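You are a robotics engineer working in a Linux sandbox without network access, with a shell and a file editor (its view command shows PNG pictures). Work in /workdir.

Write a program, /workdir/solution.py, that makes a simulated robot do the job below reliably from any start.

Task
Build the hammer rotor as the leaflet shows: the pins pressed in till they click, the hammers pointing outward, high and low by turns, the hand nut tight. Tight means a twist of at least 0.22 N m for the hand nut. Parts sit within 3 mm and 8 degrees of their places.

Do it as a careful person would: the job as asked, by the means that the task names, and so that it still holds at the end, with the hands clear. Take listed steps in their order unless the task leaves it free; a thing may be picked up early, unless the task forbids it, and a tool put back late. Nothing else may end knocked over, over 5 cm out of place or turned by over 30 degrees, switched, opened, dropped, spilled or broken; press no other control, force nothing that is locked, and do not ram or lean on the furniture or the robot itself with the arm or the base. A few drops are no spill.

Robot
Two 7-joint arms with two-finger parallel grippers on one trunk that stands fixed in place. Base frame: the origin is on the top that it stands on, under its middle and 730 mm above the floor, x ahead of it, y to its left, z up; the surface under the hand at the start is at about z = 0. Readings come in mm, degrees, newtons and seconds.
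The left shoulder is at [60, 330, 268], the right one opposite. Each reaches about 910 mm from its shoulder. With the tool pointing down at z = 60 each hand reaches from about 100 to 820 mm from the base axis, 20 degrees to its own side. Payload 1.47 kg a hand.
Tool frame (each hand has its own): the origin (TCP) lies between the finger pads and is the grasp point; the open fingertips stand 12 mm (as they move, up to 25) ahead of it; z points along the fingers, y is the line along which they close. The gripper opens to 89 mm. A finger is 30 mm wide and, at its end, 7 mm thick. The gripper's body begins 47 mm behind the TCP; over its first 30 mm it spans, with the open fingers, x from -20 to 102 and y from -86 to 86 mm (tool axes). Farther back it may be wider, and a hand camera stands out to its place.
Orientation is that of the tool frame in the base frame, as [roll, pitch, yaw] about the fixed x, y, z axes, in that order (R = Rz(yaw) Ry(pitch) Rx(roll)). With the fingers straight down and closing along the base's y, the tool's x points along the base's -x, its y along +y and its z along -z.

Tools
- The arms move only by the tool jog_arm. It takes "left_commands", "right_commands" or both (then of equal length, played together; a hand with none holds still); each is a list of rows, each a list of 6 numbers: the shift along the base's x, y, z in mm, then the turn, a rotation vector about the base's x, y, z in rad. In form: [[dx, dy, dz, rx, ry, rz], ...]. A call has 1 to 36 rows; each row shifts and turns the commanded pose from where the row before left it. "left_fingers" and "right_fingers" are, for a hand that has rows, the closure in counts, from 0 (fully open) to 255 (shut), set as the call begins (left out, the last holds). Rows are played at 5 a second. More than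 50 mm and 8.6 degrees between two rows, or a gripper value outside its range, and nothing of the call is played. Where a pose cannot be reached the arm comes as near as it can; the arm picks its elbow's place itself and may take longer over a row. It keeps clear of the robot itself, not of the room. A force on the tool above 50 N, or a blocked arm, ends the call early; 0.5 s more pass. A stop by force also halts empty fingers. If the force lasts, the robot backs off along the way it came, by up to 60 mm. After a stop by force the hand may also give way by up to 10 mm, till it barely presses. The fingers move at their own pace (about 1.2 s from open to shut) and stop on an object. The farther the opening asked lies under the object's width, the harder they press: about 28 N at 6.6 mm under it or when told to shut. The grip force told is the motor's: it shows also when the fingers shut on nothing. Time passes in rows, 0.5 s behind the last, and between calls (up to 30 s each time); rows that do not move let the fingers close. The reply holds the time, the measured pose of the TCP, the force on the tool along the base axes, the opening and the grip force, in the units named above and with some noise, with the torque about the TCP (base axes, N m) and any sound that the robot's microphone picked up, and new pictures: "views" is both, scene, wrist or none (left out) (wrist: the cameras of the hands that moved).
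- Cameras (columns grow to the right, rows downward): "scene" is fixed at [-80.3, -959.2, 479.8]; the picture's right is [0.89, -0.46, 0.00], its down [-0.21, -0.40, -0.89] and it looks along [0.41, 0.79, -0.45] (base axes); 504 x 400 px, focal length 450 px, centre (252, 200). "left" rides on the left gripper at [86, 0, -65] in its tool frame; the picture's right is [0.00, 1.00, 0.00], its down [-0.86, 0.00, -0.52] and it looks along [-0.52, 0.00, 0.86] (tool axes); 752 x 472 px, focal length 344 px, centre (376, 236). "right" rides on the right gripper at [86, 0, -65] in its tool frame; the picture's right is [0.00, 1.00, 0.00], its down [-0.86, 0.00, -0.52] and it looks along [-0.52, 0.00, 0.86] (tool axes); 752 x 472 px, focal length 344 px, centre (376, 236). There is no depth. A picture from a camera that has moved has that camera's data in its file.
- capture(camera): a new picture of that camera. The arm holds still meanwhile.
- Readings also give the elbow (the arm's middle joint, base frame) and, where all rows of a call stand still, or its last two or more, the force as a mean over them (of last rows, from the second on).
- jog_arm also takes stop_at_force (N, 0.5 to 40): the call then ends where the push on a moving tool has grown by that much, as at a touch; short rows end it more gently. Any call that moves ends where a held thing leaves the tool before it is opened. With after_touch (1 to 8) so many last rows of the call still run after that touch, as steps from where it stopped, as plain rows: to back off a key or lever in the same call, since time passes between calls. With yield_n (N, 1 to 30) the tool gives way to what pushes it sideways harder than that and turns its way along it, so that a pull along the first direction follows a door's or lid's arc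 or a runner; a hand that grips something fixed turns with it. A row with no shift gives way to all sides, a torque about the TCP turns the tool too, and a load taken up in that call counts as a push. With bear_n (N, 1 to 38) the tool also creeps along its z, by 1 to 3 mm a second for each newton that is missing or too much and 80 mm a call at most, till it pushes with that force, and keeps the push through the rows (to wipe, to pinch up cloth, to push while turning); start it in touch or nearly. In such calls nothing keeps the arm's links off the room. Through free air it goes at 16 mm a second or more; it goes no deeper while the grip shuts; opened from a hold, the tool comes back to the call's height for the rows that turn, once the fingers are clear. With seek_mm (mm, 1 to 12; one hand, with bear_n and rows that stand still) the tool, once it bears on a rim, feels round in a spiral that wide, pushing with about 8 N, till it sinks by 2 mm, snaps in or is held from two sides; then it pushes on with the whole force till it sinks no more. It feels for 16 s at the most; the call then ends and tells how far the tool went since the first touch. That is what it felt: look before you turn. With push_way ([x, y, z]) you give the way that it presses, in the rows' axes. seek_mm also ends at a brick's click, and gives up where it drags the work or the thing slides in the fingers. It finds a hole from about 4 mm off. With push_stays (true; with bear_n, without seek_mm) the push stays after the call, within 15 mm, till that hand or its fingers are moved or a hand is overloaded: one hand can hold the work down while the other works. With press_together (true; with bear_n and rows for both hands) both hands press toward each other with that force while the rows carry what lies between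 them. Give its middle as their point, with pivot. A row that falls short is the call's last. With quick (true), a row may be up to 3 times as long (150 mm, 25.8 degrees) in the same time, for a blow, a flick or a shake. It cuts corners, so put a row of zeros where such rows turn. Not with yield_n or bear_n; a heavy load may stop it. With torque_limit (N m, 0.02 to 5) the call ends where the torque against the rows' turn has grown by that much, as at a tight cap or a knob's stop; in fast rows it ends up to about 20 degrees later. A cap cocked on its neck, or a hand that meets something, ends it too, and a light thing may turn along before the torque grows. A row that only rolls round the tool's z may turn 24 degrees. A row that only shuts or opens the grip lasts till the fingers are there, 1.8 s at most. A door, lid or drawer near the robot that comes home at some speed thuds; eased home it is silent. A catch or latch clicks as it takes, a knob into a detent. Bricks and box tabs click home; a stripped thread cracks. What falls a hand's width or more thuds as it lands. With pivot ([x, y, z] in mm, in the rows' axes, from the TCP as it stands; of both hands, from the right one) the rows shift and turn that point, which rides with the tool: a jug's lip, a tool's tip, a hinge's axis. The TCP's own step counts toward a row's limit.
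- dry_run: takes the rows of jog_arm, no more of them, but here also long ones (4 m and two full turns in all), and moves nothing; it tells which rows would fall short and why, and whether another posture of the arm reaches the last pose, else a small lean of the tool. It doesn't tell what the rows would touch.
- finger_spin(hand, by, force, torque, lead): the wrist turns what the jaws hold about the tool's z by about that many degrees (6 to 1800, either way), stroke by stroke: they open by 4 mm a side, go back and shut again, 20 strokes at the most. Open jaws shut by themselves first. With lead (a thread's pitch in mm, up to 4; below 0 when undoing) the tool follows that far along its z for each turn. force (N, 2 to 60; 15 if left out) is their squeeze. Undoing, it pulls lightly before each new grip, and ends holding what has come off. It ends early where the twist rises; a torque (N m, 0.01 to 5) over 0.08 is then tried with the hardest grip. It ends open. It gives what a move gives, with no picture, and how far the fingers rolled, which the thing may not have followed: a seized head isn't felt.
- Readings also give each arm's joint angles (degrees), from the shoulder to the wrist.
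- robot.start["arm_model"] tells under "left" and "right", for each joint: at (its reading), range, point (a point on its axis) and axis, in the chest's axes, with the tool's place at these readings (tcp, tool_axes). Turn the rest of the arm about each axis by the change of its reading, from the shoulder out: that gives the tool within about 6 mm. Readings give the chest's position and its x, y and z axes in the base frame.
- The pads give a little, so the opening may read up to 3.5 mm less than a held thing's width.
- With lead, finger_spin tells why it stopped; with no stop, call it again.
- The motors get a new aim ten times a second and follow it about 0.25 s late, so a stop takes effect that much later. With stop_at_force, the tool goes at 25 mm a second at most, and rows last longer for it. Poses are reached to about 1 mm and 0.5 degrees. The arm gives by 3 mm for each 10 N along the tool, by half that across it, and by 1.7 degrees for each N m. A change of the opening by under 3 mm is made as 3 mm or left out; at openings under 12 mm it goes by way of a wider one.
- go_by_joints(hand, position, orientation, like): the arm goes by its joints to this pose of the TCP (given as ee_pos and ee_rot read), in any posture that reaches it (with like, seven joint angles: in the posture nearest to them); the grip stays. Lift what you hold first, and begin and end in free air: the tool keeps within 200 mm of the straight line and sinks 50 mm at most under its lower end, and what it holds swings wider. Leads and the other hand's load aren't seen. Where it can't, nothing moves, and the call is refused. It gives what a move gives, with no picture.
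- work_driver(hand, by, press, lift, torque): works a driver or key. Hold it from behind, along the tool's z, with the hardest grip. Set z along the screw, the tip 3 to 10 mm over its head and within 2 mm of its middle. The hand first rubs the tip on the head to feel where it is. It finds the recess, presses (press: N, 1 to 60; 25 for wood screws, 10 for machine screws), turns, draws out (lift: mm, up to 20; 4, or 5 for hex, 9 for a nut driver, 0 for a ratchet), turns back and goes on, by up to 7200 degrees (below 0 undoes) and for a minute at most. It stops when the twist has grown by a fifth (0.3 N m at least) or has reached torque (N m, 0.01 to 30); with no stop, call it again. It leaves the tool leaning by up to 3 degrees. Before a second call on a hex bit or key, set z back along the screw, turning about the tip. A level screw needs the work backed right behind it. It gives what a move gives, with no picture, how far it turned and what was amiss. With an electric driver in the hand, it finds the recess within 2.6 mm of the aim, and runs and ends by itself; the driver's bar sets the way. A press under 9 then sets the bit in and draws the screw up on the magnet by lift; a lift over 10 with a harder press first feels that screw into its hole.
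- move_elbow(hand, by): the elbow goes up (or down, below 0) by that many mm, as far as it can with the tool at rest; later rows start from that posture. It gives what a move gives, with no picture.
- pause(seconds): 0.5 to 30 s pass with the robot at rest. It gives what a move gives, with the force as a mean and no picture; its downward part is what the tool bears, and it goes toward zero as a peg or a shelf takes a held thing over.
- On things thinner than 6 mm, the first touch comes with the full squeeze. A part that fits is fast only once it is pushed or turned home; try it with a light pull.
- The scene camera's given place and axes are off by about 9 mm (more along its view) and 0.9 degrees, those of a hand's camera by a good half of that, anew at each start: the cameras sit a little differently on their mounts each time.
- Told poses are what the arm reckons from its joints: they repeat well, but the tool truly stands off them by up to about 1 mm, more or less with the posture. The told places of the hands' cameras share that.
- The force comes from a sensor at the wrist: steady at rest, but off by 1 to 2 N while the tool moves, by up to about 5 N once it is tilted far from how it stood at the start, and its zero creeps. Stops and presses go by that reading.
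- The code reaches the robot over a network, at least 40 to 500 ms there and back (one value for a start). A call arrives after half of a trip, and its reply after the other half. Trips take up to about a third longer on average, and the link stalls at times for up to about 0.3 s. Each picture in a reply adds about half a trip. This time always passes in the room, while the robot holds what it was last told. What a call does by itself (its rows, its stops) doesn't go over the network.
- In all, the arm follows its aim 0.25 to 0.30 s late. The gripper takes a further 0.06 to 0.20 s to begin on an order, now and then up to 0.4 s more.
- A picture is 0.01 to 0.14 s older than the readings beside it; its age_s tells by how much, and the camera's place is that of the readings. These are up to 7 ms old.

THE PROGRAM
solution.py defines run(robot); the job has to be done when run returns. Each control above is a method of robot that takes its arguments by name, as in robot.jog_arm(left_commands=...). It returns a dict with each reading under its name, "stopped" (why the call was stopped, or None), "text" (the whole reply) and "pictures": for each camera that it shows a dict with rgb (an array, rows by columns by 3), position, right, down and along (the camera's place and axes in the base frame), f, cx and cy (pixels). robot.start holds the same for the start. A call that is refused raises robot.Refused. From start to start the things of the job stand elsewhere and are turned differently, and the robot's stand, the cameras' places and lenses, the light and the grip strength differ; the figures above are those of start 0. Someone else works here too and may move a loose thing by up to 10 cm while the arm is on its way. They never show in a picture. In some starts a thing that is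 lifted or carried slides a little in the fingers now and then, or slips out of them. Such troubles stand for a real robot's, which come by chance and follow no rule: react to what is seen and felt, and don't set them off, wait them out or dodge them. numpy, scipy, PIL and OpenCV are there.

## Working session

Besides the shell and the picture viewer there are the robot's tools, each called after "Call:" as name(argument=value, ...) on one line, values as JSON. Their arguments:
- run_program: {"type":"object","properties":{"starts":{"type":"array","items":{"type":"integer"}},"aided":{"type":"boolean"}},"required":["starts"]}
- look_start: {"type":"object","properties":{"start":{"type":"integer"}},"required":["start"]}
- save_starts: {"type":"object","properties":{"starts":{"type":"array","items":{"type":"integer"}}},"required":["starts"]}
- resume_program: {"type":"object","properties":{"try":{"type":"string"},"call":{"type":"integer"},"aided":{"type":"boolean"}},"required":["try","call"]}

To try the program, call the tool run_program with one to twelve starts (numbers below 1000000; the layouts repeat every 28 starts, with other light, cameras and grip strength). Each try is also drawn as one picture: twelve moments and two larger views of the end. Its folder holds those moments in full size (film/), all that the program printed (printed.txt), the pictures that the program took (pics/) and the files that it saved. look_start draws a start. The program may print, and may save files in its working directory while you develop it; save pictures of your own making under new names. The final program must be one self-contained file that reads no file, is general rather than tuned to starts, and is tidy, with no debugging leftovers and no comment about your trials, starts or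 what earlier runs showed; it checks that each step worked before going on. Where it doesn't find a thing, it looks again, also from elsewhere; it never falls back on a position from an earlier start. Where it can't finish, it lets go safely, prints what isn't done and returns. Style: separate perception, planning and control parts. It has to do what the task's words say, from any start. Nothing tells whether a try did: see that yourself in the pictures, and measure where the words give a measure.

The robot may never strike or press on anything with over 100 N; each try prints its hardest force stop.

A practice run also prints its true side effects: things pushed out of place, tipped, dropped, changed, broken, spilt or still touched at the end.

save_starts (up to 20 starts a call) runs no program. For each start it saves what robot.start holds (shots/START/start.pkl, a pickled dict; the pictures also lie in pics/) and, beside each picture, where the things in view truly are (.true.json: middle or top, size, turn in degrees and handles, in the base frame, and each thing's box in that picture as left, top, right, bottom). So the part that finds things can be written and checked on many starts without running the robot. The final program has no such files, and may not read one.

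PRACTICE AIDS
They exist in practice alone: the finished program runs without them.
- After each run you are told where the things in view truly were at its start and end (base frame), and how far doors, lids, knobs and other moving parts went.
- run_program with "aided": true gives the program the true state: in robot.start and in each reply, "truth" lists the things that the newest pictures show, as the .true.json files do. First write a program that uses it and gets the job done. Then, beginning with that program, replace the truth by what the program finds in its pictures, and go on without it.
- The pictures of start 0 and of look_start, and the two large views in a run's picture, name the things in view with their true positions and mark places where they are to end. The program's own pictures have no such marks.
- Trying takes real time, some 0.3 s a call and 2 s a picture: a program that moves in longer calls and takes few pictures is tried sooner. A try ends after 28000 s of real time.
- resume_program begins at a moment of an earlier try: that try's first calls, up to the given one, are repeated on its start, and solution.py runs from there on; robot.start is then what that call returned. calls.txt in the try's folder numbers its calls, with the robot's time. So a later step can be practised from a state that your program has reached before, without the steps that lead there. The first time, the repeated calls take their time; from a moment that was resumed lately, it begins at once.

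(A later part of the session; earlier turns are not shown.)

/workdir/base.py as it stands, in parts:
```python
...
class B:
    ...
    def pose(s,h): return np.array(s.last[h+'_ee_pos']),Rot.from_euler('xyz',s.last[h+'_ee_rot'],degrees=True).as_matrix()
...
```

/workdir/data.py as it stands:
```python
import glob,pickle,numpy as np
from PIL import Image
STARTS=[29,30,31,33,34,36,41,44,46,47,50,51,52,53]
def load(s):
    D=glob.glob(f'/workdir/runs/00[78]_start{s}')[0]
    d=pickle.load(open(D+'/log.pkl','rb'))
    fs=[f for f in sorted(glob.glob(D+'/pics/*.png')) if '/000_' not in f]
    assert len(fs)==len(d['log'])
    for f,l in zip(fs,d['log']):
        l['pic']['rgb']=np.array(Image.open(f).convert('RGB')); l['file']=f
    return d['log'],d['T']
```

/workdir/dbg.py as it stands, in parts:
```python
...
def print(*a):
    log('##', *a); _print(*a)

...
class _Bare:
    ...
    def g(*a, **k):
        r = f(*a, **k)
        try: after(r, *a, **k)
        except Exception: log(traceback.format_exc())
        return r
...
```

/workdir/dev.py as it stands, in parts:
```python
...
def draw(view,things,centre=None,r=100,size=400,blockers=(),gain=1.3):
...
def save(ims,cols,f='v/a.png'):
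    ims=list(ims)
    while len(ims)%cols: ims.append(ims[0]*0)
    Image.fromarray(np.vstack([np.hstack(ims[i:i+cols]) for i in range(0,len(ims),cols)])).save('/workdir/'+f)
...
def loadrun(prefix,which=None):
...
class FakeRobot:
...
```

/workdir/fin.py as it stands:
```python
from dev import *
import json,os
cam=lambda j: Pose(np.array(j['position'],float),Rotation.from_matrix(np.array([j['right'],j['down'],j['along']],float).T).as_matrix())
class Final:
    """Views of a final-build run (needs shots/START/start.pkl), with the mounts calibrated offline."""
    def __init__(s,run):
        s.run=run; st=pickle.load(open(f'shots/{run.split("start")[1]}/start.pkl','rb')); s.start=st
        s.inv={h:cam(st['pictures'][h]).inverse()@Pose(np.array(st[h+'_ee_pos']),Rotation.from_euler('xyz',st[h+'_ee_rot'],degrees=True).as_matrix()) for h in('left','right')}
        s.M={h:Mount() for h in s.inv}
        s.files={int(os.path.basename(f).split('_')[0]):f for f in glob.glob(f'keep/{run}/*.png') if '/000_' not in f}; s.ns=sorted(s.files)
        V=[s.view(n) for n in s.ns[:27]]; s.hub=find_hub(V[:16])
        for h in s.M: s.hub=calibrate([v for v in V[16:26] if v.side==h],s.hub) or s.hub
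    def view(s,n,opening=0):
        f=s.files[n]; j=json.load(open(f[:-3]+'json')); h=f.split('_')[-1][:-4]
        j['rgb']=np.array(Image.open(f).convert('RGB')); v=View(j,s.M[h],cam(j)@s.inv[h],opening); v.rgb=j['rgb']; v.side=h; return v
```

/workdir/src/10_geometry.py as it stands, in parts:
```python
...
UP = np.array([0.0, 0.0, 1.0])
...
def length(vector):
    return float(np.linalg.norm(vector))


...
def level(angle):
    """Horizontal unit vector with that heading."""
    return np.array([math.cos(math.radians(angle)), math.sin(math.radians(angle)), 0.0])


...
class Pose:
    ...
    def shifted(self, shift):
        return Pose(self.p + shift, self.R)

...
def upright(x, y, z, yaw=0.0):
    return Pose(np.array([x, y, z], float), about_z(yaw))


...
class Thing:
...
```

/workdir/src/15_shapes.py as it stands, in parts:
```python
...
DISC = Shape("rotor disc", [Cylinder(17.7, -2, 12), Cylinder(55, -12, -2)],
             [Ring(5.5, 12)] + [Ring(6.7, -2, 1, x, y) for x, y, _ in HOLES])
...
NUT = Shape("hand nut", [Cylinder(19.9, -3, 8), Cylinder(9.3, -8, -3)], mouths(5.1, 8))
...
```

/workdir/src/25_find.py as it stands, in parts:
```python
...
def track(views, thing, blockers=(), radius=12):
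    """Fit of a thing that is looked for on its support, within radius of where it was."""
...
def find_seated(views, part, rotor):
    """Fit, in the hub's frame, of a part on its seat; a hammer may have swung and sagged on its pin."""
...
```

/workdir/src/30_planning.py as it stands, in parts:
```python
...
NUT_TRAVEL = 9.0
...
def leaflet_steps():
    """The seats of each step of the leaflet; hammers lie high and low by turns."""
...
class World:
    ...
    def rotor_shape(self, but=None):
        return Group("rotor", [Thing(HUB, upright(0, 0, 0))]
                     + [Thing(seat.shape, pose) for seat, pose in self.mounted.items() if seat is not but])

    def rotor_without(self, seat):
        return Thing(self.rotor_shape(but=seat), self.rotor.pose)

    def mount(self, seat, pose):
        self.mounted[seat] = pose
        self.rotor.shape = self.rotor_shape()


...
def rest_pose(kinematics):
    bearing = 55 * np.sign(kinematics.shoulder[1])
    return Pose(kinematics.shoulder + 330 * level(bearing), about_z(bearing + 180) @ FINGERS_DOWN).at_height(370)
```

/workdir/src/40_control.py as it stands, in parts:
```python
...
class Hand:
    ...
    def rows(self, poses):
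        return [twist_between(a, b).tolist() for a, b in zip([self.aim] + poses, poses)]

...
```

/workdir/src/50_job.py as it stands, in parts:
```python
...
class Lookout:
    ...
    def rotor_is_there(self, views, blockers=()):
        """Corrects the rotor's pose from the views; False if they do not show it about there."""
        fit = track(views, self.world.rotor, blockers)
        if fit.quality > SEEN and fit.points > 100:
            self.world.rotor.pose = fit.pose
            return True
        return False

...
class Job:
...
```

```bash
cd /workdir && cat src/20_perception.py; sed -n '/^def find_seated/,$p' src/25_find.py; cat src/15_shapes.py; ls keep/042_start350/*.png | sed 's#.*/##' | sort -n | awk -F_ '$1>500 && $1<560' | tr '\n' ' '
```

```text
# ======================================================================================
# Perception: cameras, fitting shapes to the edges in pictures, finding things
# ======================================================================================

# From the logarithms of red, green and blue to lightness, warmth and greenness, kept as 16-bit integers.
TONES = np.array([[1 / 3, 1 / 3, 1 / 3], [0.7, 0, -0.7], [-0.35, 0.7, -0.35]])
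TONE_UNIT = 4096


def edge_directions(image, grain=None):
    """Doubled-angle gradient directions, near 1 long on edges and near 0 on grain; and that grain."""
    gx = cv2.Sobel(image, cv2.CV_32F, 1, 0, scale=1 / 8 / TONE_UNIT)
    gy = cv2.Sobel(image, cv2.CV_32F, 0, 1, scale=1 / 8 / TONE_UNIT)
    xx, yy, xy = (cv2.transform(a * b, np.ones((1, 3))) for a, b in ((gx, gx), (gy, gy), (gx, gy)))
    grain = grain or max(math.sqrt(np.percentile((xx + yy)[::3, ::3], 35)), 0.004)
    norm = xx + yy + (2.5 * grain) ** 2
    return cv2.merge([(xx - yy) / norm, 2 * xy / norm]), grain


class Mount:
    """How a hand camera truly differs from its told place: a shift and a turn in its own axes."""

    def __init__(self):
        self.error = upright(0, 0, 0)
        self.known = False


class View:
    """One picture of a hand camera, with the pose and the opening of that hand."""

    def __init__(self, picture, mount, tool, opening):
        self.told = Pose(np.array(picture["position"], float), Rotation.from_matrix(
            np.column_stack([picture["right"], picture["down"], picture["along"]])).as_matrix())
        self.focal, self.centre = picture["f"], np.array([picture["cx"], picture["cy"]]) - 0.5
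        self.mount, self.tool, self.opening = mount, tool, opening
        self.fingers = Thing(finger_shape(opening), tool)
        rgb = cv2.GaussianBlur(np.asarray(picture["rgb"], np.float32)[..., :3], (0, 0), 0.8)
        self.size = np.array(rgb.shape[1::-1])
        self.tones = cv2.transform(np.log(rgb + 25), TONE_UNIT * TONES).astype(np.int16)
        direction, self.grain = edge_directions(self.tones)
        self.direction = (128.5 + 127 * direction).astype(np.uint8)

    @property
    def camera(self):
        return self.told @ self.mount.error

    def project(self, points):
        local = self.camera.into(points)
        return self.centre + self.focal * local[..., :2] / np.maximum(local[..., 2:], 1.0)

    def ray(self, pixels):
        """Directions in the base frame in which those pixels look."""
        plane = (np.asarray(pixels, float) - self.centre) / self.focal
        return np.concatenate([plane, np.ones_like(plane[..., :1])], -1) @ self.camera.R.T

    def on_level(self, pixels, z):
        """Points at height z that those pixels show."""
        ray, eye = self.ray(pixels), self.camera.p
        return eye + ray * ((z - eye[2]) / np.minimum(ray[..., 2:], -1e-3))

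    def inside(self, pixels, border=3):
        return np.all((pixels >= border) & (pixels < self.size - 1 - border), axis=-1)

    def silhouette(self, thing):
        """Mask of the pixels that the thing covers."""
        mask = np.zeros(self.tones.shape[:2], np.uint8)
        for solid in thing.shape.solids:
            points = thing.pose.out(solid.surface())
            points = points[self.camera.into(points)[:, 2] > 10]
            if len(points) > 2:
                cv2.fillConvexPoly(mask, cv2.convexHull(self.project(points).round().astype(np.int32)), 1)
        return mask > 0

    def free_of_fingers(self):
        return ~self.silhouette(Thing(finger_shape(self.opening, 2.5 if self.mount.known else 9), self.tool))

    def colours(self):
        """Lightness, warmth and greenness as logarithms, with the table top at zero."""
        rgb = np.exp(cv2.transform(self.tones.astype(np.float32), np.linalg.inv(TONE_UNIT * TONES))) - 25
        red, green, blue = cv2.split(np.log(cv2.GaussianBlur(rgb, (0, 0), 0.6) + 4))
        colours = cv2.merge([(red + green + blue) / 3, red - blue, green - (red + blue) / 2])
        seen = colours[::3, ::3][self.free_of_fingers()[::3, ::3]]
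        seen = seen[seen[:, 0] > np.median(seen[:, 0]) - 0.6]
        low, high = np.percentile(seen[:, 1], [72, 92])
        return colours - np.median(seen[(seen[:, 1] >= low) & (seen[:, 1] <= high)], 0)

    def outline(self, shape, pose, blockers=()):
        """Visible edge points of a shape: in its own frame, as pixels, and their normals in the picture."""
        eye = self.camera.p
        local, tangent = shape.edges(pose.into(eye))
        points = pose.out(local)
        pixels, ahead = self.project(np.stack([points, pose.out(local + 0.5 * tangent)]))
        keep = self.inside(pixels)
        sight = pose.p - eye
        for other in (self.fingers, *blockers):
            along = np.clip((other.pose.p - eye) @ sight / (sight @ sight), 0, 1)
            if keep.any() and length(eye + along * sight - other.pose.p) < other.shape.extent + shape.extent:
                keep &= ~other.hides(points, eye)
        step = (ahead - pixels)[keep]
        normals = step[:, ::-1] * [1, -1] / np.maximum(np.linalg.norm(step, axis=1, keepdims=True), 1e-9)
        return local[keep], pixels[keep], normals


def sample(image, pixels):
    """Bilinear samples of an image at a two-dimensional array of pixels."""
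    samples = cv2.remap(image, pixels.astype(np.float32), None, cv2.INTER_LINEAR, borderMode=cv2.BORDER_REPLICATE)
    return samples.astype(np.float32)


def agreement(view, pixels, normals):
    """From -1 to 1: how well the picture's edges at those pixels run across those normals."""
    double = np.stack([normals[:, 0] ** 2 - normals[:, 1] ** 2, 2 * normals[:, 0] * normals[:, 1]], 1)
    return ((sample(view.direction, pixels) - 128) * (double / 127).astype(np.float32)).sum(-1)


@dataclass
class Matches:
    """Edge points of a shape and where one view shows them."""
    view: View
    local: np.ndarray
    normals: np.ndarray
    found: np.ndarray
    weights: np.ndarray

    def misses(self, pose):
        return ((self.view.project(pose.out(self.local)) - self.found) * self.normals).sum(1)


def match(view, shape, pose, reach, blockers=()):
    """Looks for an edge within reach pixels of each visible edge point of the shape."""
    local, pixels, normals = view.outline(shape, pose, blockers)
    if len(local) < 6:
        return None
    offsets = np.arange(-reach - 1, reach + 1.01, 0.5)
    profile = sample(view.tones, pixels[:, None] + offsets[:, None] * normals[:, None])
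    slope = np.linalg.norm(profile[:, 2:] - profile[:, :-2], axis=2)
    left, middle, right, offsets = slope[:, :-2], slope[:, 1:-1], slope[:, 2:], offsets[2:-2]
    aligned = np.maximum(agreement(view, pixels + offsets[:, None, None] * normals, normals).T, 0)
    merit = ((middle >= left) & (middle > right)) * np.sqrt(middle) * aligned * np.exp(-(offsets / reach) ** 2)
    best = (np.arange(len(local)), merit.argmax(1))
    bend = np.minimum(left[best] - 2 * middle[best] + right[best], -1e-9)
    offset = offsets[best[1]] + np.clip(0.25 * (left[best] - right[best]) / bend, -0.3, 0.3)
    return Matches(view, local, normals, pixels + offset[:, None] * normals, aligned[best] * (merit[best] > 0))


def solve(misses, weights, start, scale, rounds=3):
    """Robust Gauss-Newton fit; the unknowns are scaled to a prior of mean 0 and spread 1."""
    x = np.array(start, float)
    for _ in range(rounds):
        miss = misses(x)
        slopes = np.stack([(misses(x + step) - miss) / 1e-3 for step in 1e-3 * np.eye(len(x))], 1)
        trust = weights / (1 + (miss / scale) ** 2) ** 2
        x -= np.linalg.solve(slopes.T @ (slopes * trust[:, None]) + np.eye(len(x)), slopes.T @ (trust * miss) + x)
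    return x


def freedom(shift=(0, 0, 0), tilt=(0, 0, 0), axes=np.eye(3)):
    """The ways in which a fit may move a shape: the spreads along and about the given axes."""
    basis = np.kron(np.eye(2), axes) * np.concatenate([shift, np.radians(tilt)])
    return basis[:, np.any(basis != 0, axis=0)]


@dataclass
class Fit:
    pose: Pose
    quality: float = 0.0
    points: int = 0


def judge(views, shape, pose, blockers=()):
    """Quality, from 0 to 1, with which the views show the shape at that pose."""
    matches = [m for view in views if (m := match(view, shape, pose, 2.0, blockers))]
    if not matches:
        return Fit(pose)
    hits = np.concatenate([m.weights * np.exp(-0.5 * (m.misses(pose) / 0.9) ** 2) for m in matches])
    return Fit(pose, float(hits.mean()), len(hits))


def refine(views, shape, start, basis, blockers=(), reaches=(4, 2.5, 1.5)):
    """Moves the shape, as far as the basis allows, until its edges lie on those in the views."""
    x = np.zeros(basis.shape[1])
    for reach in reaches:
        matches = [m for view in views if (m := match(view, shape, start.twisted(basis @ x), reach, blockers))]
        if not matches:
            return Fit(start)

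        def misses(x, matches=matches):
            pose = start.twisted(basis @ x)
            return np.concatenate([m.misses(pose) for m in matches])

        x = solve(misses, np.concatenate([m.weights for m in matches]), x, 0.8 * reach)
    return judge(views, shape, start.twisted(basis @ x), blockers)


def grid(radius, step, first=(1, 0, 0), second=(0, 1, 0)):
    """Shifts that fill a disc in the plane of two directions."""
    ticks = step * np.arange(-int(radius / step), int(radius / step) + 1)
    a, b = (part.ravel() for part in np.meshgrid(ticks, ticks))
    keep = np.hypot(a, b) <= radius
    return np.outer(a[keep], first) + np.outer(b[keep], second)


def slide(views, shape, pose, shifts, blockers=()):
    """Tries the shape at each of the shifts; returns the best score and its pose."""
    total, count = np.zeros(len(shifts)), 0
    for view in views:
        local, _, normals = view.outline(shape, pose, blockers)
        thin = len(local) // 120 + 1
        if len(local) >= 6:
            pixels = view.project(pose.out(local[::thin]) + shifts[:, None])
            total += (agreement(view, pixels, normals[::thin]) * view.inside(pixels)).sum(1)
            count += pixels.shape[1]
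    best = total.argmax()
    return total[best] / (count + 10), pose.shifted(shifts[best])


def best_slide(views, shape, poses, shifts, blockers=()):
    """The one of the poses, with the one of the shifts, at which the views show the shape best."""
    return max((slide(views, shape, pose, shifts, blockers) for pose in poses), key=lambda tried: tried[0])[1]


def hub_in_view(view, guess, radius=24):
    """The hub as one view shows it, left free to make up for the errors of that camera's mount."""
    pose = best_slide([view], HUB, [guess.raised(dz) for dz in (-10, -5, 0, 5, 10)], grid(radius, 1.2))
    return refine([view], HUB, pose, freedom((10, 10, 10), (2, 2, 5)), reaches=(6, 4, 2.5, 1.5))


def calibrate(views, guess):
    """Sets the mount of one camera from its views of the bare hub; returns the hub's pose or None."""
    mount = views[0].mount
    fits = [hub_in_view(view, guess) for view in views]
    if min(fit.quality for fit in fits) < 0.45:
        return None
    matches = [match(view, HUB, fit.pose, 1.5) for view, fit in zip(views, fits)]
    weights = np.concatenate([m.weights for m in matches])
    before, mount_basis, hub_basis = mount.error, freedom((8, 8, 8), (1, 1, 1)), freedom((20, 20, 0), (0, 0, 10))

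    def misses(x):
        mount.error, hub = before.twisted(mount_basis @ x[:6]), guess.twisted(hub_basis @ x[6:9])
        return np.concatenate([m.misses(hub.shifted(0.05 * play)) for m, play in zip(matches, x[9:].reshape(-1, 3))])

    x = np.zeros(9 + 3 * len(views))
    for scale in (40, 4, 1.2):
        x = solve(misses, weights, x, scale)
    misses(x)
    hub = guess.twisted(hub_basis @ x[6:9])
    if max(np.median(np.abs(m.misses(hub))) for m in matches) > 1.2:
        mount.error = before
        return None
    mount.known = True
    return hub


def find_seated(views, part, rotor):
    """Fit, in the hub's frame, of a part on its seat; a hammer may have swung and sagged on its pin."""
    pose, others = rotor.pose @ part.pose, [rotor]
    if part.shape is HAMMER:
        tried = [(slide(views, HAMMER, swung(pose, angle, sag), grid(1, 1), others), abs(angle))
                 for angle in range(-110, 111, 2) for sag in (0, 4, 8)]
        (_, pose), _ = max(tried, key=lambda trial: trial[0][0] - min(trial[1], 30) / 400)
    elif part.shape is NUT:
        pose = best_slide(views, NUT, [pose.raised(dz) for dz in np.arange(0, 12, 0.5)], grid(1, 1), others)
    fit = refine(views, part.shape, pose, freedom((1, 1, 2), (3, 3, 4), pose.R), others, (5, 3, 1.5))
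    return replace(fit, pose=rotor.pose.inverse() @ fit.pose)


def mouths(radius, half_height, x=0.0):
    return [Ring(radius, side * half_height, side, x) for side in (1, -1)]


PIN_CIRCLE = 42.0
FLANGE_TOP = 18.0
BOSS_TOP = 67.0
SHAFT_TOP = 106.6
BOARD_TOP = 8.0
RAIL_TOP = 15.0
HAMMER_HOLE = 18.0
SNAP_RING = -29.3
HOLES = [PIN_CIRCLE * level(90 * k) for k in range(4)]
SOCKET_PLACES = [(84.0, y) for y in (-84.0, -28.0, 28.0, 84.0)]

# The hub and the boards have their origin on the table, the loose parts in their middle.
HUB = Shape("rotor hub",
            [Cylinder(55, 0, FLANGE_TOP, rims=(False, True)), Cylinder(15, FLANGE_TOP, BOSS_TOP),
             Cylinder(5, BOSS_TOP, SHAFT_TOP, rims=(False, False))],
            [Ring(6.0, FLANGE_TOP, 1, x, y) for x, y, _ in HOLES] + [Ring(3.8, SHAFT_TOP)])
FLANGE = Shape("flange", HUB.solids[:1])
SPINDLE = Shape("spindle", HUB.solids[1:])
PIN = Shape("pin", [Cylinder(4.9, SNAP_RING, 32.8), Cylinder(3.3, -35, 35)])
PIN_CAP = Shape("pin cap", [Cylinder(4.9, 31, 32.8, rims=(False, True)), Cylinder(3.3, 33, 35, rims=(False, True))])
PIN_HEAD = Shape("pin head", [Cylinder(4.9, 20, 32.8, rims=(False, True)), Cylinder(3.3, 30, 35, rims=(False, True))])
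LONG = Shape("long spacer", [Cylinder(9.75, -14.6, 14.6), Cylinder(9, -15, 15, rims=None)], mouths(5.4, 14.6))
SHORT = Shape("short spacer", [Cylinder(9.75, -4.6, 4.6), Cylinder(9, -5, 5, rims=None)], mouths(5.4, 4.6))
HAMMER = Shape("hammer", [Block((-29, -11, -4), (29, 11, 4))],
               mouths(5.8, 4, HAMMER_HOLE) + mouths(5.8, 4, -HAMMER_HOLE))
DISC = Shape("rotor disc", [Cylinder(17.7, -2, 12), Cylinder(55, -12, -2)],
             [Ring(5.5, 12)] + [Ring(6.7, -2, 1, x, y) for x, y, _ in HOLES])
WASHER = Shape("washer", [Cylinder(16.8, -2, 2)], mouths(5.6, 2))
NUT = Shape("hand nut", [Cylinder(19.9, -3, 8), Cylinder(9.3, -8, -3)], mouths(5.1, 8))
PART_COUNTS = {DISC: 1, HAMMER: 4, WASHER: 1, NUT: 1, PIN: 4, SHORT: 4, LONG: 4}
ONE_WAY_UP = (PIN, DISC, NUT)

BOARD = Shape("board", [Block((-149.6, -119.5, 0), (149.6, 119.5, BOARD_TOP))])
SOCKETS = Shape("sockets", [Cylinder(10.5, BOARD_TOP, 23.8, x, y) for x, y in SOCKET_PLACES],
                [Ring(6.1, 23.8, 1, x, y) for x, y in SOCKET_PLACES])
RAILS = Shape("rails", [Block((x - 3, -108, BOARD_TOP), (x + 3, 108, RAIL_TOP)) for x in (-107.5, -72.5)])
PEDESTAL = Shape("pedestal", [Cylinder(12, BOARD_TOP, RAIL_TOP, 20, -70)])

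# The leaflet's x runs up its face from the middle of its foot; the stand lies behind that face.
LEAFLET_WIDTH, LEAFLET_SLOPE = 414.0, 61.0
SHEET = Shape("sheet", [Block((0, -LEAFLET_WIDTH / 2, -1), (308, LEAFLET_WIDTH / 2, 0))])
LEAFLET = Shape("leaflet", [Block((0, -LEAFLET_WIDTH / 2, -180), (310, LEAFLET_WIDTH / 2, 0))])

ARM_FOOT = Shape("arm foot", [Cylinder(65, 0, 16), Cylinder(50, 16, 170), Cylinder(72, 170, 330)])
TRUNK = Shape("trunk", [Cylinder(58, 0, 130), Cylinder(35, 130, 600, x=-20)])
HAND_CAMERA = np.array([86.0, 0.0, -65.0])
PAD_HALF_WIDTH = 15.5
WIDEST = 89.0


def swung(hammer, angle, sag=0.0):
    """Pose of a hammer once it has swung about its pin, and sagged over the rim of its spacer."""
    return (hammer @ upright(-HAMMER_HOLE, 0, 0, angle) @ Pose(np.array([8.0, 0, -4]), about_y(sag))
            @ upright(HAMMER_HOLE - 8, 0, 4))


def fingertip(opening):
    """How far the fingertips stand ahead of the TCP at that opening."""
    return float(np.interp(opening, [0, 8, 19, 33, 47, 68, 89], [24.6, 25.0, 25.2, 24.7, 23.3, 19.4, 12.6]))


def finger_shape(opening, margin=0.0):
    tip, inner = fingertip(opening), opening / 2
    solids = []
    for side in (1, -1):
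        for half_width, thickness, back, front in ((PAD_HALF_WIDTH, 7, tip - 60, tip), (11, 15, tip - 75, tip - 8)):
            y0, y1 = sorted((side * inner, side * (inner + thickness)))
            solids.append(Block(np.array([-half_width, y0, back]) - margin, np.array([half_width, y1, front]) + margin))
    return Shape("fingers", solids)


@cache
def gripper_shape(opening):
    """Fingers, knuckles, body, camera and its bracket, in the tool frame."""
    knuckle, root, inner = 54 + 0.4 * opening, fingertip(opening) - 40, opening / 2
    spans = ((inner, inner + 22, root - 14, root), (min(inner, 10), knuckle, -90, root - 14))
    links = [Block((-16, min(side * near, side * far), back), (16, max(side * near, side * far), front))
             for near, far, back, front in spans for side in (1, -1)]
    return Shape("gripper", finger_shape(opening).solids + links + [
        Block((-29, -56, -80), (29, 56, -47)), Block((-39, -56, -200), (39, 56, -80)),
        Block((68, -17, -95), (110, 17, -52)), Block((29, -7, -130), (85, 7, -80))])


502_right.png 508_right.png 513_right.png 518_left.png 525_left.png 530_left.png 536_left.png 547_left.png 554_left.png 559_left.png 
```

```bash
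cd /workdir && ls keep/042_start350/*.png | sed 's#.*/##' | sort -n | tr '\n' ' '; cat keep/042_start350/502_right.json; grep -c . runs/042_start350/calls.txt; grep -vc dry_run runs/042_start350/calls.txt; head -526 runs/042_start350/calls.txt | grep -vc dry_run;  ls runs/042_start350/pics | wc -l
```

```text
000_left.png 000_right.png 000_scene.png 009_right.png 012_right.png 016_right.png 019_right.png 023_right.png 026_right.png 030_right.png 033_right.png 040_left.png 044_left.png 047_left.png 051_left.png 054_left.png 058_left.png 061_left.png 065_left.png 070_left.png 074_left.png 078_left.png 081_left.png 085_left.png 092_right.png 095_right.png 099_right.png 103_right.png 106_right.png 115_left.png 122_left.png 130_left.png 133_left.png 140_left.png 148_left.png 152_left.png 159_left.png 167_left.png 171_left.png 179_left.png 183_left.png 186_left.png 190_left.png 193_left.png 196_left.png 199_left.png 204_left.png 207_left.png 210_left.png 213_left.png 216_left.png 220_left.png 223_left.png 228_right.png 231_right.png 234_right.png 239_right.png 243_right.png 249_right.png 253_right.png 256_right.png 263_left.png 270_left.png 290_left.png 301_right.png 308_right.png 313_right.png 316_right.png 323_right.png 328_right.png 334_left.png 340_left.png 345_left.png 348_left.png 355_left.png 360_left.png 365_right.png 372_right.png 378_right.png 381_right.png 388_right.png 394_right.png 397_right.png 403_right.png 411_right.png 414_right.png 421_right.png 427_right.png 430_right.png 442_right.png 448_right.png 473_right.png 478_right.png 481_right.png 502_right.png 508_right.png 513_right.png 518_left.png 525_left.png 530_left.png 536_left.png 547_left.png 554_left.png 559_left.png 564_right.png 570_right.png 576_right.png 580_right.png 583_right.png 586_right.png 589_right.png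 592_right.png 595_right.png 598_right.png 601_right.png 604_right.png 607_right.png 612_right.png 615_right.png 618_right.png 621_right.png 624_right.png 627_right.png 630_right.png 635_left.png 638_left.png 641_left.png 644_left.png 647_left.png 650_left.png 653_left.png 656_left.png 660_left.png 664_left.png 667_left.png 670_left.png 673_left.png 678_left.png 682_left.png 687_right.png 690_right.png 693_right.png 696_right.png 699_right.png 705_right.png 709_right.png 712_right.png 715_right.png 718_right.png 721_right.png 725_right.png 728_right.png 731_right.png 735_right.png 738_right.png 741_right.png 744_right.png 747_right.png 750_right.png 753_right.png 758_left.png 762_left.png 765_left.png 768_left.png 771_left.png 774_left.png 777_left.png 780_left.png 784_left.png 788_left.png 791_left.png 794_left.png 797_left.png 802_left.png 806_left.png 811_right.png 814_right.png 817_right.png 820_right.png 823_right.png 828_right.png 832_right.png 836_right.png 839_right.png 842_right.png 845_right.png 848_right.png 851_right.png 854_right.png 858_right.png 861_right.png 864_right.png 867_right.png 870_right.png 873_right.png 876_right.png 881_left.png 885_left.png 888_left.png 892_left.png 895_left.png 898_left.png 901_left.png 904_left.png 907_left.png 911_left.png 914_left.png 917_left.png 920_left.png 925_left.png 929_left.png 935_right.png 938_right.png 941_right.png 944_right.png 947_right.png 952_right.png 956_right.png 959_right.png 962_right.png 965_right.png 968_right.png 972_right.png 975_right.png 978_right.png 982_right.png 985_right.png 988_right.png 991_right.png 994_right.png 997_right.png 1000_right.png 1005_left.png 1009_left.png 1012_left.png 1015_left.png 1018_left.png 1021_left.png 1024_left.png 1027_left.png 1031_left.png 1035_left.png 1038_left.png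 1041_left.png 1044_left.png 1049_left.png 1053_left.png 1058_right.png 1061_right.png 1064_right.png 1067_right.png 1070_right.png 1075_right.png 1079_right.png 1083_right.png 1086_right.png 1089_right.png 1092_right.png 1095_right.png 1098_right.png 1101_right.png 1105_right.png 1108_right.png 1111_right.png 1114_right.png 1117_right.png 1120_right.png 1123_right.png 1128_left.png 1132_left.png 1135_left.png 1138_left.png 1141_left.png 1144_left.png 1147_left.png 1150_left.png 1154_left.png 1158_left.png 1161_left.png 1164_left.png 1167_left.png 1172_left.png 1176_left.png 1181_right.png 1184_right.png 1187_right.png 1190_right.png 1193_right.png 1198_right.png 1202_right.png 1205_right.png 1209_right.png 1212_right.png 1215_right.png 1218_right.png 1221_right.png 1224_right.png 1228_right.png 1231_right.png 1234_right.png 1237_right.png 1240_right.png 1243_right.png 1246_right.png 1251_left.png 1255_left.png 1258_left.png 1261_left.png 1264_left.png 1267_left.png 1270_left.png 1273_left.png 1277_left.png 1281_left.png 1284_left.png 1287_left.png 1290_left.png 1295_left.png 1299_left.png 1304_right.png 1307_right.png 1310_right.png 1313_right.png 1316_right.png 1321_right.png 1325_right.png 1328_right.png 1331_right.png 1334_right.png 1338_right.png 1341_right.png 1344_right.png 1347_right.png 1351_right.png 1354_right.png 1357_right.png 1360_right.png 1363_right.png 1366_right.png 1369_right.png 1374_left.png 1378_left.png 1381_left.png 1384_left.png 1387_left.png 1390_left.png 1393_left.png 1396_left.png 1399_left.png 1403_left.png 1406_left.png 1409_left.png 1412_left.png 1418_left.png 1422_left.png 1427_right.png 1430_right.png 1433_right.png 1436_right.png 1439_right.png 1444_right.png 1448_right.png {"position": [308.6, 120.6, 173.2], "right": [0.8176, -0.5758, -0.0045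], "down": [-0.491, -0.7013, 0.5168], "along": [-0.3007, -0.4202, -0.8562], "f": 343.7, "cx": 376.0, "cy": 236.0, "age_s": 0.018}1383
998
411
724
```

```bash
cd /workdir && cat > t67.py <<'E'
from fin import *
F=Final('042_start350'); job=Job(FakeRobot(F.start)); w=job.world
for h in job.hands: h.aim=h.pose=rest_pose(h.kinematics)
print(F.hub.p,F.hub.yaw)
def setup(yaw):
    w.mounted.clear(); w.rotor=Thing(w.rotor_shape(),upright(441,-73,0,yaw))
    for s in job.seats[:-3]: w.mount(s,s.pose)
v=F.view(559,40)
for yaw in (46,136):
    setup(yaw); f=track([v],w.rotor); print(yaw,f.pose.p,f.pose.yaw,f.quality,f.points)
yaw=max((46,136),key=lambda y:(setup(y),track([v],w.rotor).quality)[1]); setup(yaw); job.lookout.rotor_is_there([v])
seat=job.seats[-3]; disc=Thing(DISC,w.rotor.pose@seat.pose)
v=F.view(576,55); V=[F.view(n,55) for n in (580,583,586)]
if __name__=='__main__':
  for views in ([v],V):
    f=track(views,w.rotor,[disc]); print('with blocker',f.pose.p,f.pose.yaw,f.quality,f.points)
    f=track(views,w.rotor); print('without',f.pose.p,f.pose.yaw,f.quality,f.points)
    f=find_seated(views,Thing(DISC,seat.pose),w.rotor_without(seat)); print('seated',f.pose.p,f.pose.yaw,f.quality,f.points)
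  save([draw(x,[w.rotor],w.rotor.pose.p+50*UP,120 if x is v else 100,400,blockers=[disc]) for x in [v]+V],4)
E
python3 t67.py
```

```text
[440.26 -74.15   0.  ] 45.47326838456099
46 [440.48 -73.03   0.  ] 46.46010952114416 0.3808362234412503 872
136 [440.53 -73.11   0.  ] 136.5308875416557 0.34001620316854475 832
with blocker [440.86 -73.29   0.  ] 46.25002521968611 0.4167849359597596 248
without [440.72 -73.16   0.  ] 46.09807303706692 0.20356522072353178 1075
seated [ 0.39  0.27 78.6 ] -0.7235202885761878 0.5989051873214548 283
with blocker [440.8  -72.87   0.  ] 46.442523837594315 0.4703426991416478 1038
without [440.62 -72.8    0.  ] 46.24691211339777 0.260803833381856 3310
seated [ 0.67  0.55 78.57] -1.157200516077707 0.6726788816032935 948
```

View /workdir/v/a.png

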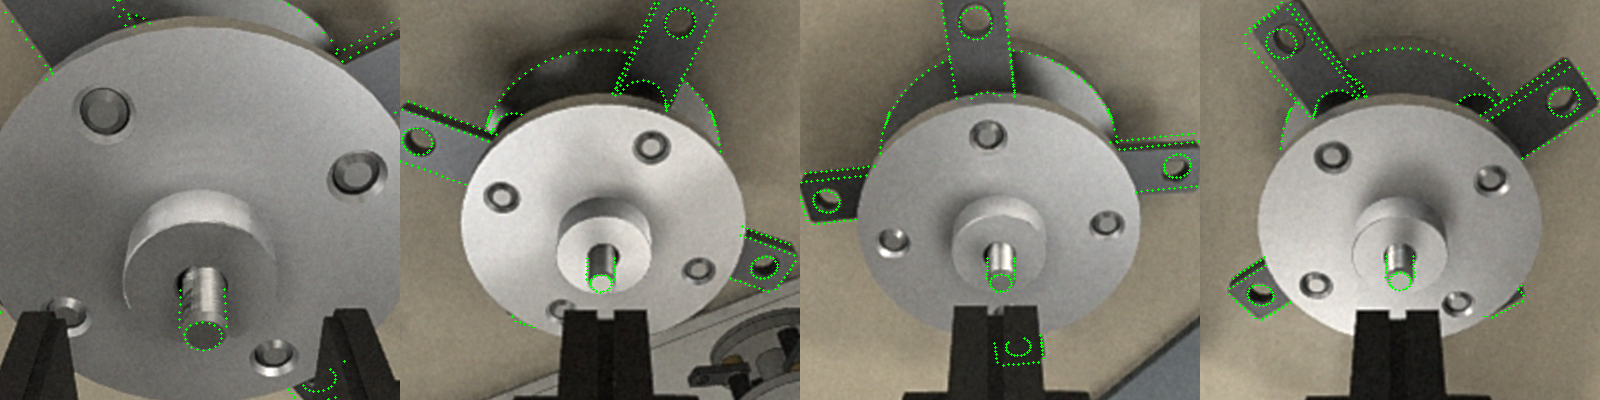

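```bash
cd /workdir && ls keep | tr '\n' ' '; cat > t68.py <<'E'
from dev import *
import random
rnd=random.Random(1)
for run in sys.argv[1:]:
    D=sorted(glob.glob(f'runs/{run}*'))[-1]
    R=[r for r in pickle.load(open(D+'/rec.pkl','rb'))['rec'] if r['tag']=='view']
    want=[(a['n'],b['n']) for a,b in zip(R,R[1:]) if a['state']['rotor'] and len(b['state']['members'])==len(a['state']['members'])+1]
    V=loadrun(run,[n for p in want for n in p]); rows=[]
    for a,b in want:
        v=V[a]; old=[tuple(np.round(m.pose.p[2:]/3))+(m.shape.name,) for m in v.rotor.shape.members]
        new=max(V[b].rotor.shape.members,key=lambda m:min(length(m.pose.p-o.pose.p)+100*(m.shape is not o.shape) for o in v.rotor.shape.members))
        part=Thing(new.shape,v.rotor.pose@new.pose); f=track([v],v.rotor,[part])
        d=rnd.uniform(22,60)*level(rnd.uniform(0,360)); g=track([v],Thing(v.rotor.shape,v.rotor.pose.shifted(d)),[Thing(part.shape,part.pose.shifted(d))])
        s=find_seated([v],new,Thing(v.rotor.shape,f.pose))
        rows.append((new.shape.name[:2],f.quality,f.points,g.quality,s.quality))
    print(run)
    for name,k in (('rotor',1),('wrong',3),('seat ',4)): print(' ',name,' '.join('%2d'%(100*r[k]) for r in rows),flush=True)
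E
ls -d keep/035* | xargs -n1 basename | xargs -P2 -n3 timeout 550 python3 t68.py
```

```text
027_start282 028_start292 028_start293 028_start294 028_start295 028_start296 028_start297 028_start298 028_start299 029_start288 032_start300 032_start301 032_start302 032_start303 032_start304 032_start305 032_start306 032_start307 032_start308 032_start309 032_start310 032_start311 033_start313 033_start319 033_start321 034_start313 035_start324 035_start325 035_start326 035_start327 035_start328 035_start329 035_start330 035_start331 035_start332 035_start333 035_start334 035_start335 037_start336 037_start337 037_start338 037_start339 037_start340 037_start341 037_start342 037_start343 037_start344 037_start345 037_start346 037_start347 041_start347 042_start350 042_start354 042_start355 042_start356 035_start327
  rotor 76 69 64 62 68 58 63 54 63 62 65 64 69 64 65 60 37 67 73
  wrong 13  5 18 13 22  5 12 18 21 11 13  9 13 17 10 13  8  6  6
  seat  68 62 62 60 79 72 77 83 78 82 78 76 68 64 71 73 72 69 74
035_start324
  rotor 58 68 73 67 69 55 53 55 48 59 55 56 56 60 55 62 46 52 63
  wrong 11  6  9 10 17 14  9 11  6 12 11  9 11 19  9 16  9  7  5
  seat  50 80 79 57 75 71 72 77 67 73 70 78 70 68 70 68 70 70 75
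035_start325
  rotor 69 77 73 54 65 58 60 55 53 50 57 52 45 60 59 54 40 63 67
  wrong 10 10 16 10  8  7 16  8  7 17  8 10 10 12 10 10 14  9 14
  seat  58 70 78 54 73 74 76 81 67 61 71 72 72 70 66 61 62 55 75
035_start328
  rotor 62 68 65 53 54 64 50 58 63 62 58 50 59 60 49 59 52 60 71
  wrong  5 14  8 12  6  8  8 13 17 21  8  9 10 12  9  8  6  9 11
  seat  56 59 76 71 71 76 76 79 71 69 57 72 55 66 68 70 65 60 73
035_start329
  rotor 72 60 73 63 65 52 49 60 55 62 54 57 59 60 63 55 46
  wrong  7  6 19  7 12 15 12  8 10 12  5  8 11 10 13  9  7
  seat  61 75 77 65 73 76 70 80 70 78 80 70 70 66 62 68 73
035_start326
  rotor 66 69 71 60 72 65 53 53 63 63 54 64 62 64 63 67 45 69
  wrong 14  9 18 14 20  9 15 10 17 11  7  8 11 12 11 12 10  8
  seat  61 79 78 54 71 72 82 81 80 66 75 76 63 71 67 68 73 66
035_start330
  rotor 69 72 76 50 58 51 63 58 42 60 54 54 55 49 56 52 40 48 59
  wrong 12 13  9 24  8 11 11 11  6 12 12  6 19 10 11 10  5  6  5
  seat  67 79 78 74 69 65 75 74 63 70 55 76 69 59 64 61 61 63 73
035_start333
  rotor 66 70 74 72 65 72 61 67 61 62 63 66 66 62 57 58 44 73 73
  wrong  5  7 10 12 17 14 11 12  6 10  9 10 11 15 14 13 11  6  7
  seat  51 73 65 60 76 76 78 84 74 74 80 73 64 65 65 65 75 66 79
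035_start331
  rotor 69 75 79 56 65 52 57 57 54 55 58 54 54 57 53 51 49 59 68
  wrong 10  7 11 20 14  7 13  8 10 16  7 10 10 13  7 11  4  7  5
  seat  55 79 77 53 74 68 79 77 82 67 65 75 71 64 59 75 65 69 71
035_start334
  rotor 62 73 60 58 74 60 51 56 56 65 56 59 66 60 61 51 43 50 69
  wrong  7  4 23 12 22 17 11 10  8 10 15  9 10 13 11  8  9  8  7
  seat  51 76 51 48 73 68 77 83 62 76 80 71 70 65 68 69 65 69 71
035_start332
  rotor 70 57 74 58 48 60 57 61 68 57 65 63 66 60 61 64 45 54 59
  wrong 12 12 15 14  4 18 17  8 21 11 13  8 15 16 12 11 12  9 10
  seat  56 77 73 57 60 70 65 78 83 80 73 79 69 64 61 76 72 69 76
035_start335
  rotor 70 73 79 66 66 58 52 60 55 70 61 58 64 67 66 59 49 74 76
  wrong 12 22 16 15 13 18 16 18 15  9  9  7 14 13 16 12 11 10  8
  seat  54 78 65 57 73 75 77 78 74 79 68 79 74 70 69 67 71 62 75
```

```bash
cd /workdir && cat > t69.py <<'E'
from dev import *
seats=[s for st in leaflet_steps() for s in st]
for run in sys.argv[1:]:
    D=sorted(glob.glob(f'runs/{run}*'))[-1]
    R=[r for r in pickle.load(open(D+'/rec.pkl','rb'))['rec'] if r['tag']=='view']
    def near(r):
        d=r['state']['rotor']
        return d and abs(length(np.array(r['pic']['position'])-np.array(d[1])-40*UP)-310)<6
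    groups=[[r['n'] for r in g] for k,g in itertools.groupby(R,lambda r:bool(near(r))) if k]; groups=[g[:3] for g in groups if len(g)>=3]
    out=[]
    for g in groups[:9]:
        V=list(loadrun(run,g).values()); rotor=V[0].rotor; k=len(rotor.shape.members)-1
        if k>=len(seats): continue
        f=track(V,rotor); rotor.pose=f.pose; s=seats[k]; q=find_seated(V,Thing(s.shape,s.pose),rotor); off=q.pose.p-s.pose.p
        out.append('%s r%d q%d%s'%(s.label.replace(' spacer',''),100*f.quality,100*q.quality,'' if length(off[:2])<3 and -3<off[2]<3.5+NUT_TRAVEL*(s.shape is NUT) else 'x'))
    print(run,' | '.join(out),flush=True)
E
ls -d keep/035* keep/032* | xargs -n1 basename | xargs -P2 -n3 timeout 550 python3 t69.py
```

```text
032_start303 pin 1 r67 q11 | lower 3 r57 q21x
032_start300 pin 2 r68 q22 | pin 2 r68 q34x | pin 2 r69 q35x | pin 2 r68 q35x | pin 2 r66 q32x | pin 2 r68 q37x | pin 3 r65 q11 | pin 4 r54 q8 | pin 4 r65 q9
032_start301 
032_start302 upper 1 r54 q28x
032_start306 
032_start304 washer r59 q0 | washer r71 q0 | washer r68 q0 | washer r68 q0 | washer r69 q0 | washer r68 q0 | washer r68 q0
032_start307 lower 2 r59 q15
032_start308 
032_start309 upper 2 r55 q15 | upper 3 r58 q26
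032_start310 
032_start305 pin 4 r59 q11 | hammer 4 r50 q57 | upper 3 r58 q24x
032_start311 pin 4 r64 q13 | upper 4 r54 q16
035_start324 pin 1 r68 q10 | lower 3 r58 q18x | upper 3 r56 q19 | rotor disc r49 q17 | rotor disc r51 q16 | rotor disc r57 q17 | rotor disc r51 q17 | rotor disc r51 q17
035_start327 pin 1 r70 q8 | pin 1 r70 q9 | hammer 4 r57 q20x | upper 2 r65 q20 | washer r59 q57x | hand nut r68 q21
035_start328 pin 3 r60 q13 | pin 4 r56 q70 | upper 2 r56 q18 | upper 1 r53 q26 | washer r55 q33 | hand nut r65 q17
035_start325 pin 1 r72 q10 | pin 3 r65 q13 | pin 4 r63 q9 | pin 4 r62 q5 | pin 4 r62 q6 | pin 4 r62 q6 | pin 4 r62 q7 | pin 4 r63 q7 | pin 4 r55 q9
035_start326 pin 2 r69 q10 | pin 4 r66 q13 | hammer 3 r58 q18x | hammer 3 r63 q17x | upper 4 r63 q16 | upper 1 r63 q26 | upper 3 r63 q23 | washer r61 q0 | washer r70 q42x
035_start329 hammer 1 r55 q19x | hammer 1 r60 q18x | hammer 3 r52 q62 | upper 4 r56 q21 | upper 1 r62 q24 | rotor disc r54 q19 | washer r58 q30 | washer r66 q0 | washer r67 q0
035_start330 pin 1 r74 q10 | pin 4 r55 q6 | pin 4 r65 q9 | pin 4 r65 q9 | lower 3 r63 q15x | hammer 2 r53 q12 | upper 1 r53 q22
035_start331 pin 1 r60 q9 | pin 2 r71 q11 | lower 3 r61 q16x | washer r55 q0
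035_start333 pin 1 r69 q7 | lower 2 r62 q15 | lower 1 r62 q12x | hammer 2 r63 q25x | hammer 3 r61 q65 | washer r55 q0 | hand nut r64 q21
035_start332 hammer 3 r64 q17x | hammer 3 r66 q18x | upper 2 r60 q21 | upper 2 r60 q21 | upper 3 r63 q31
035_start334 pin 2 r70 q12 | pin 3 r68 q8 | pin 3 r68 q9 | hammer 4 r57 q9 | hammer 1 r62 q16x | hammer 3 r62 q13 | hand nut r55 q17 | hand nut r67 q18
035_start335 lower 4 r59 q17 | lower 1 r62 q14x | upper 1 r64 q22 | rotor disc r61 q19 | rotor disc r62 q18 | washer r61 q0
```

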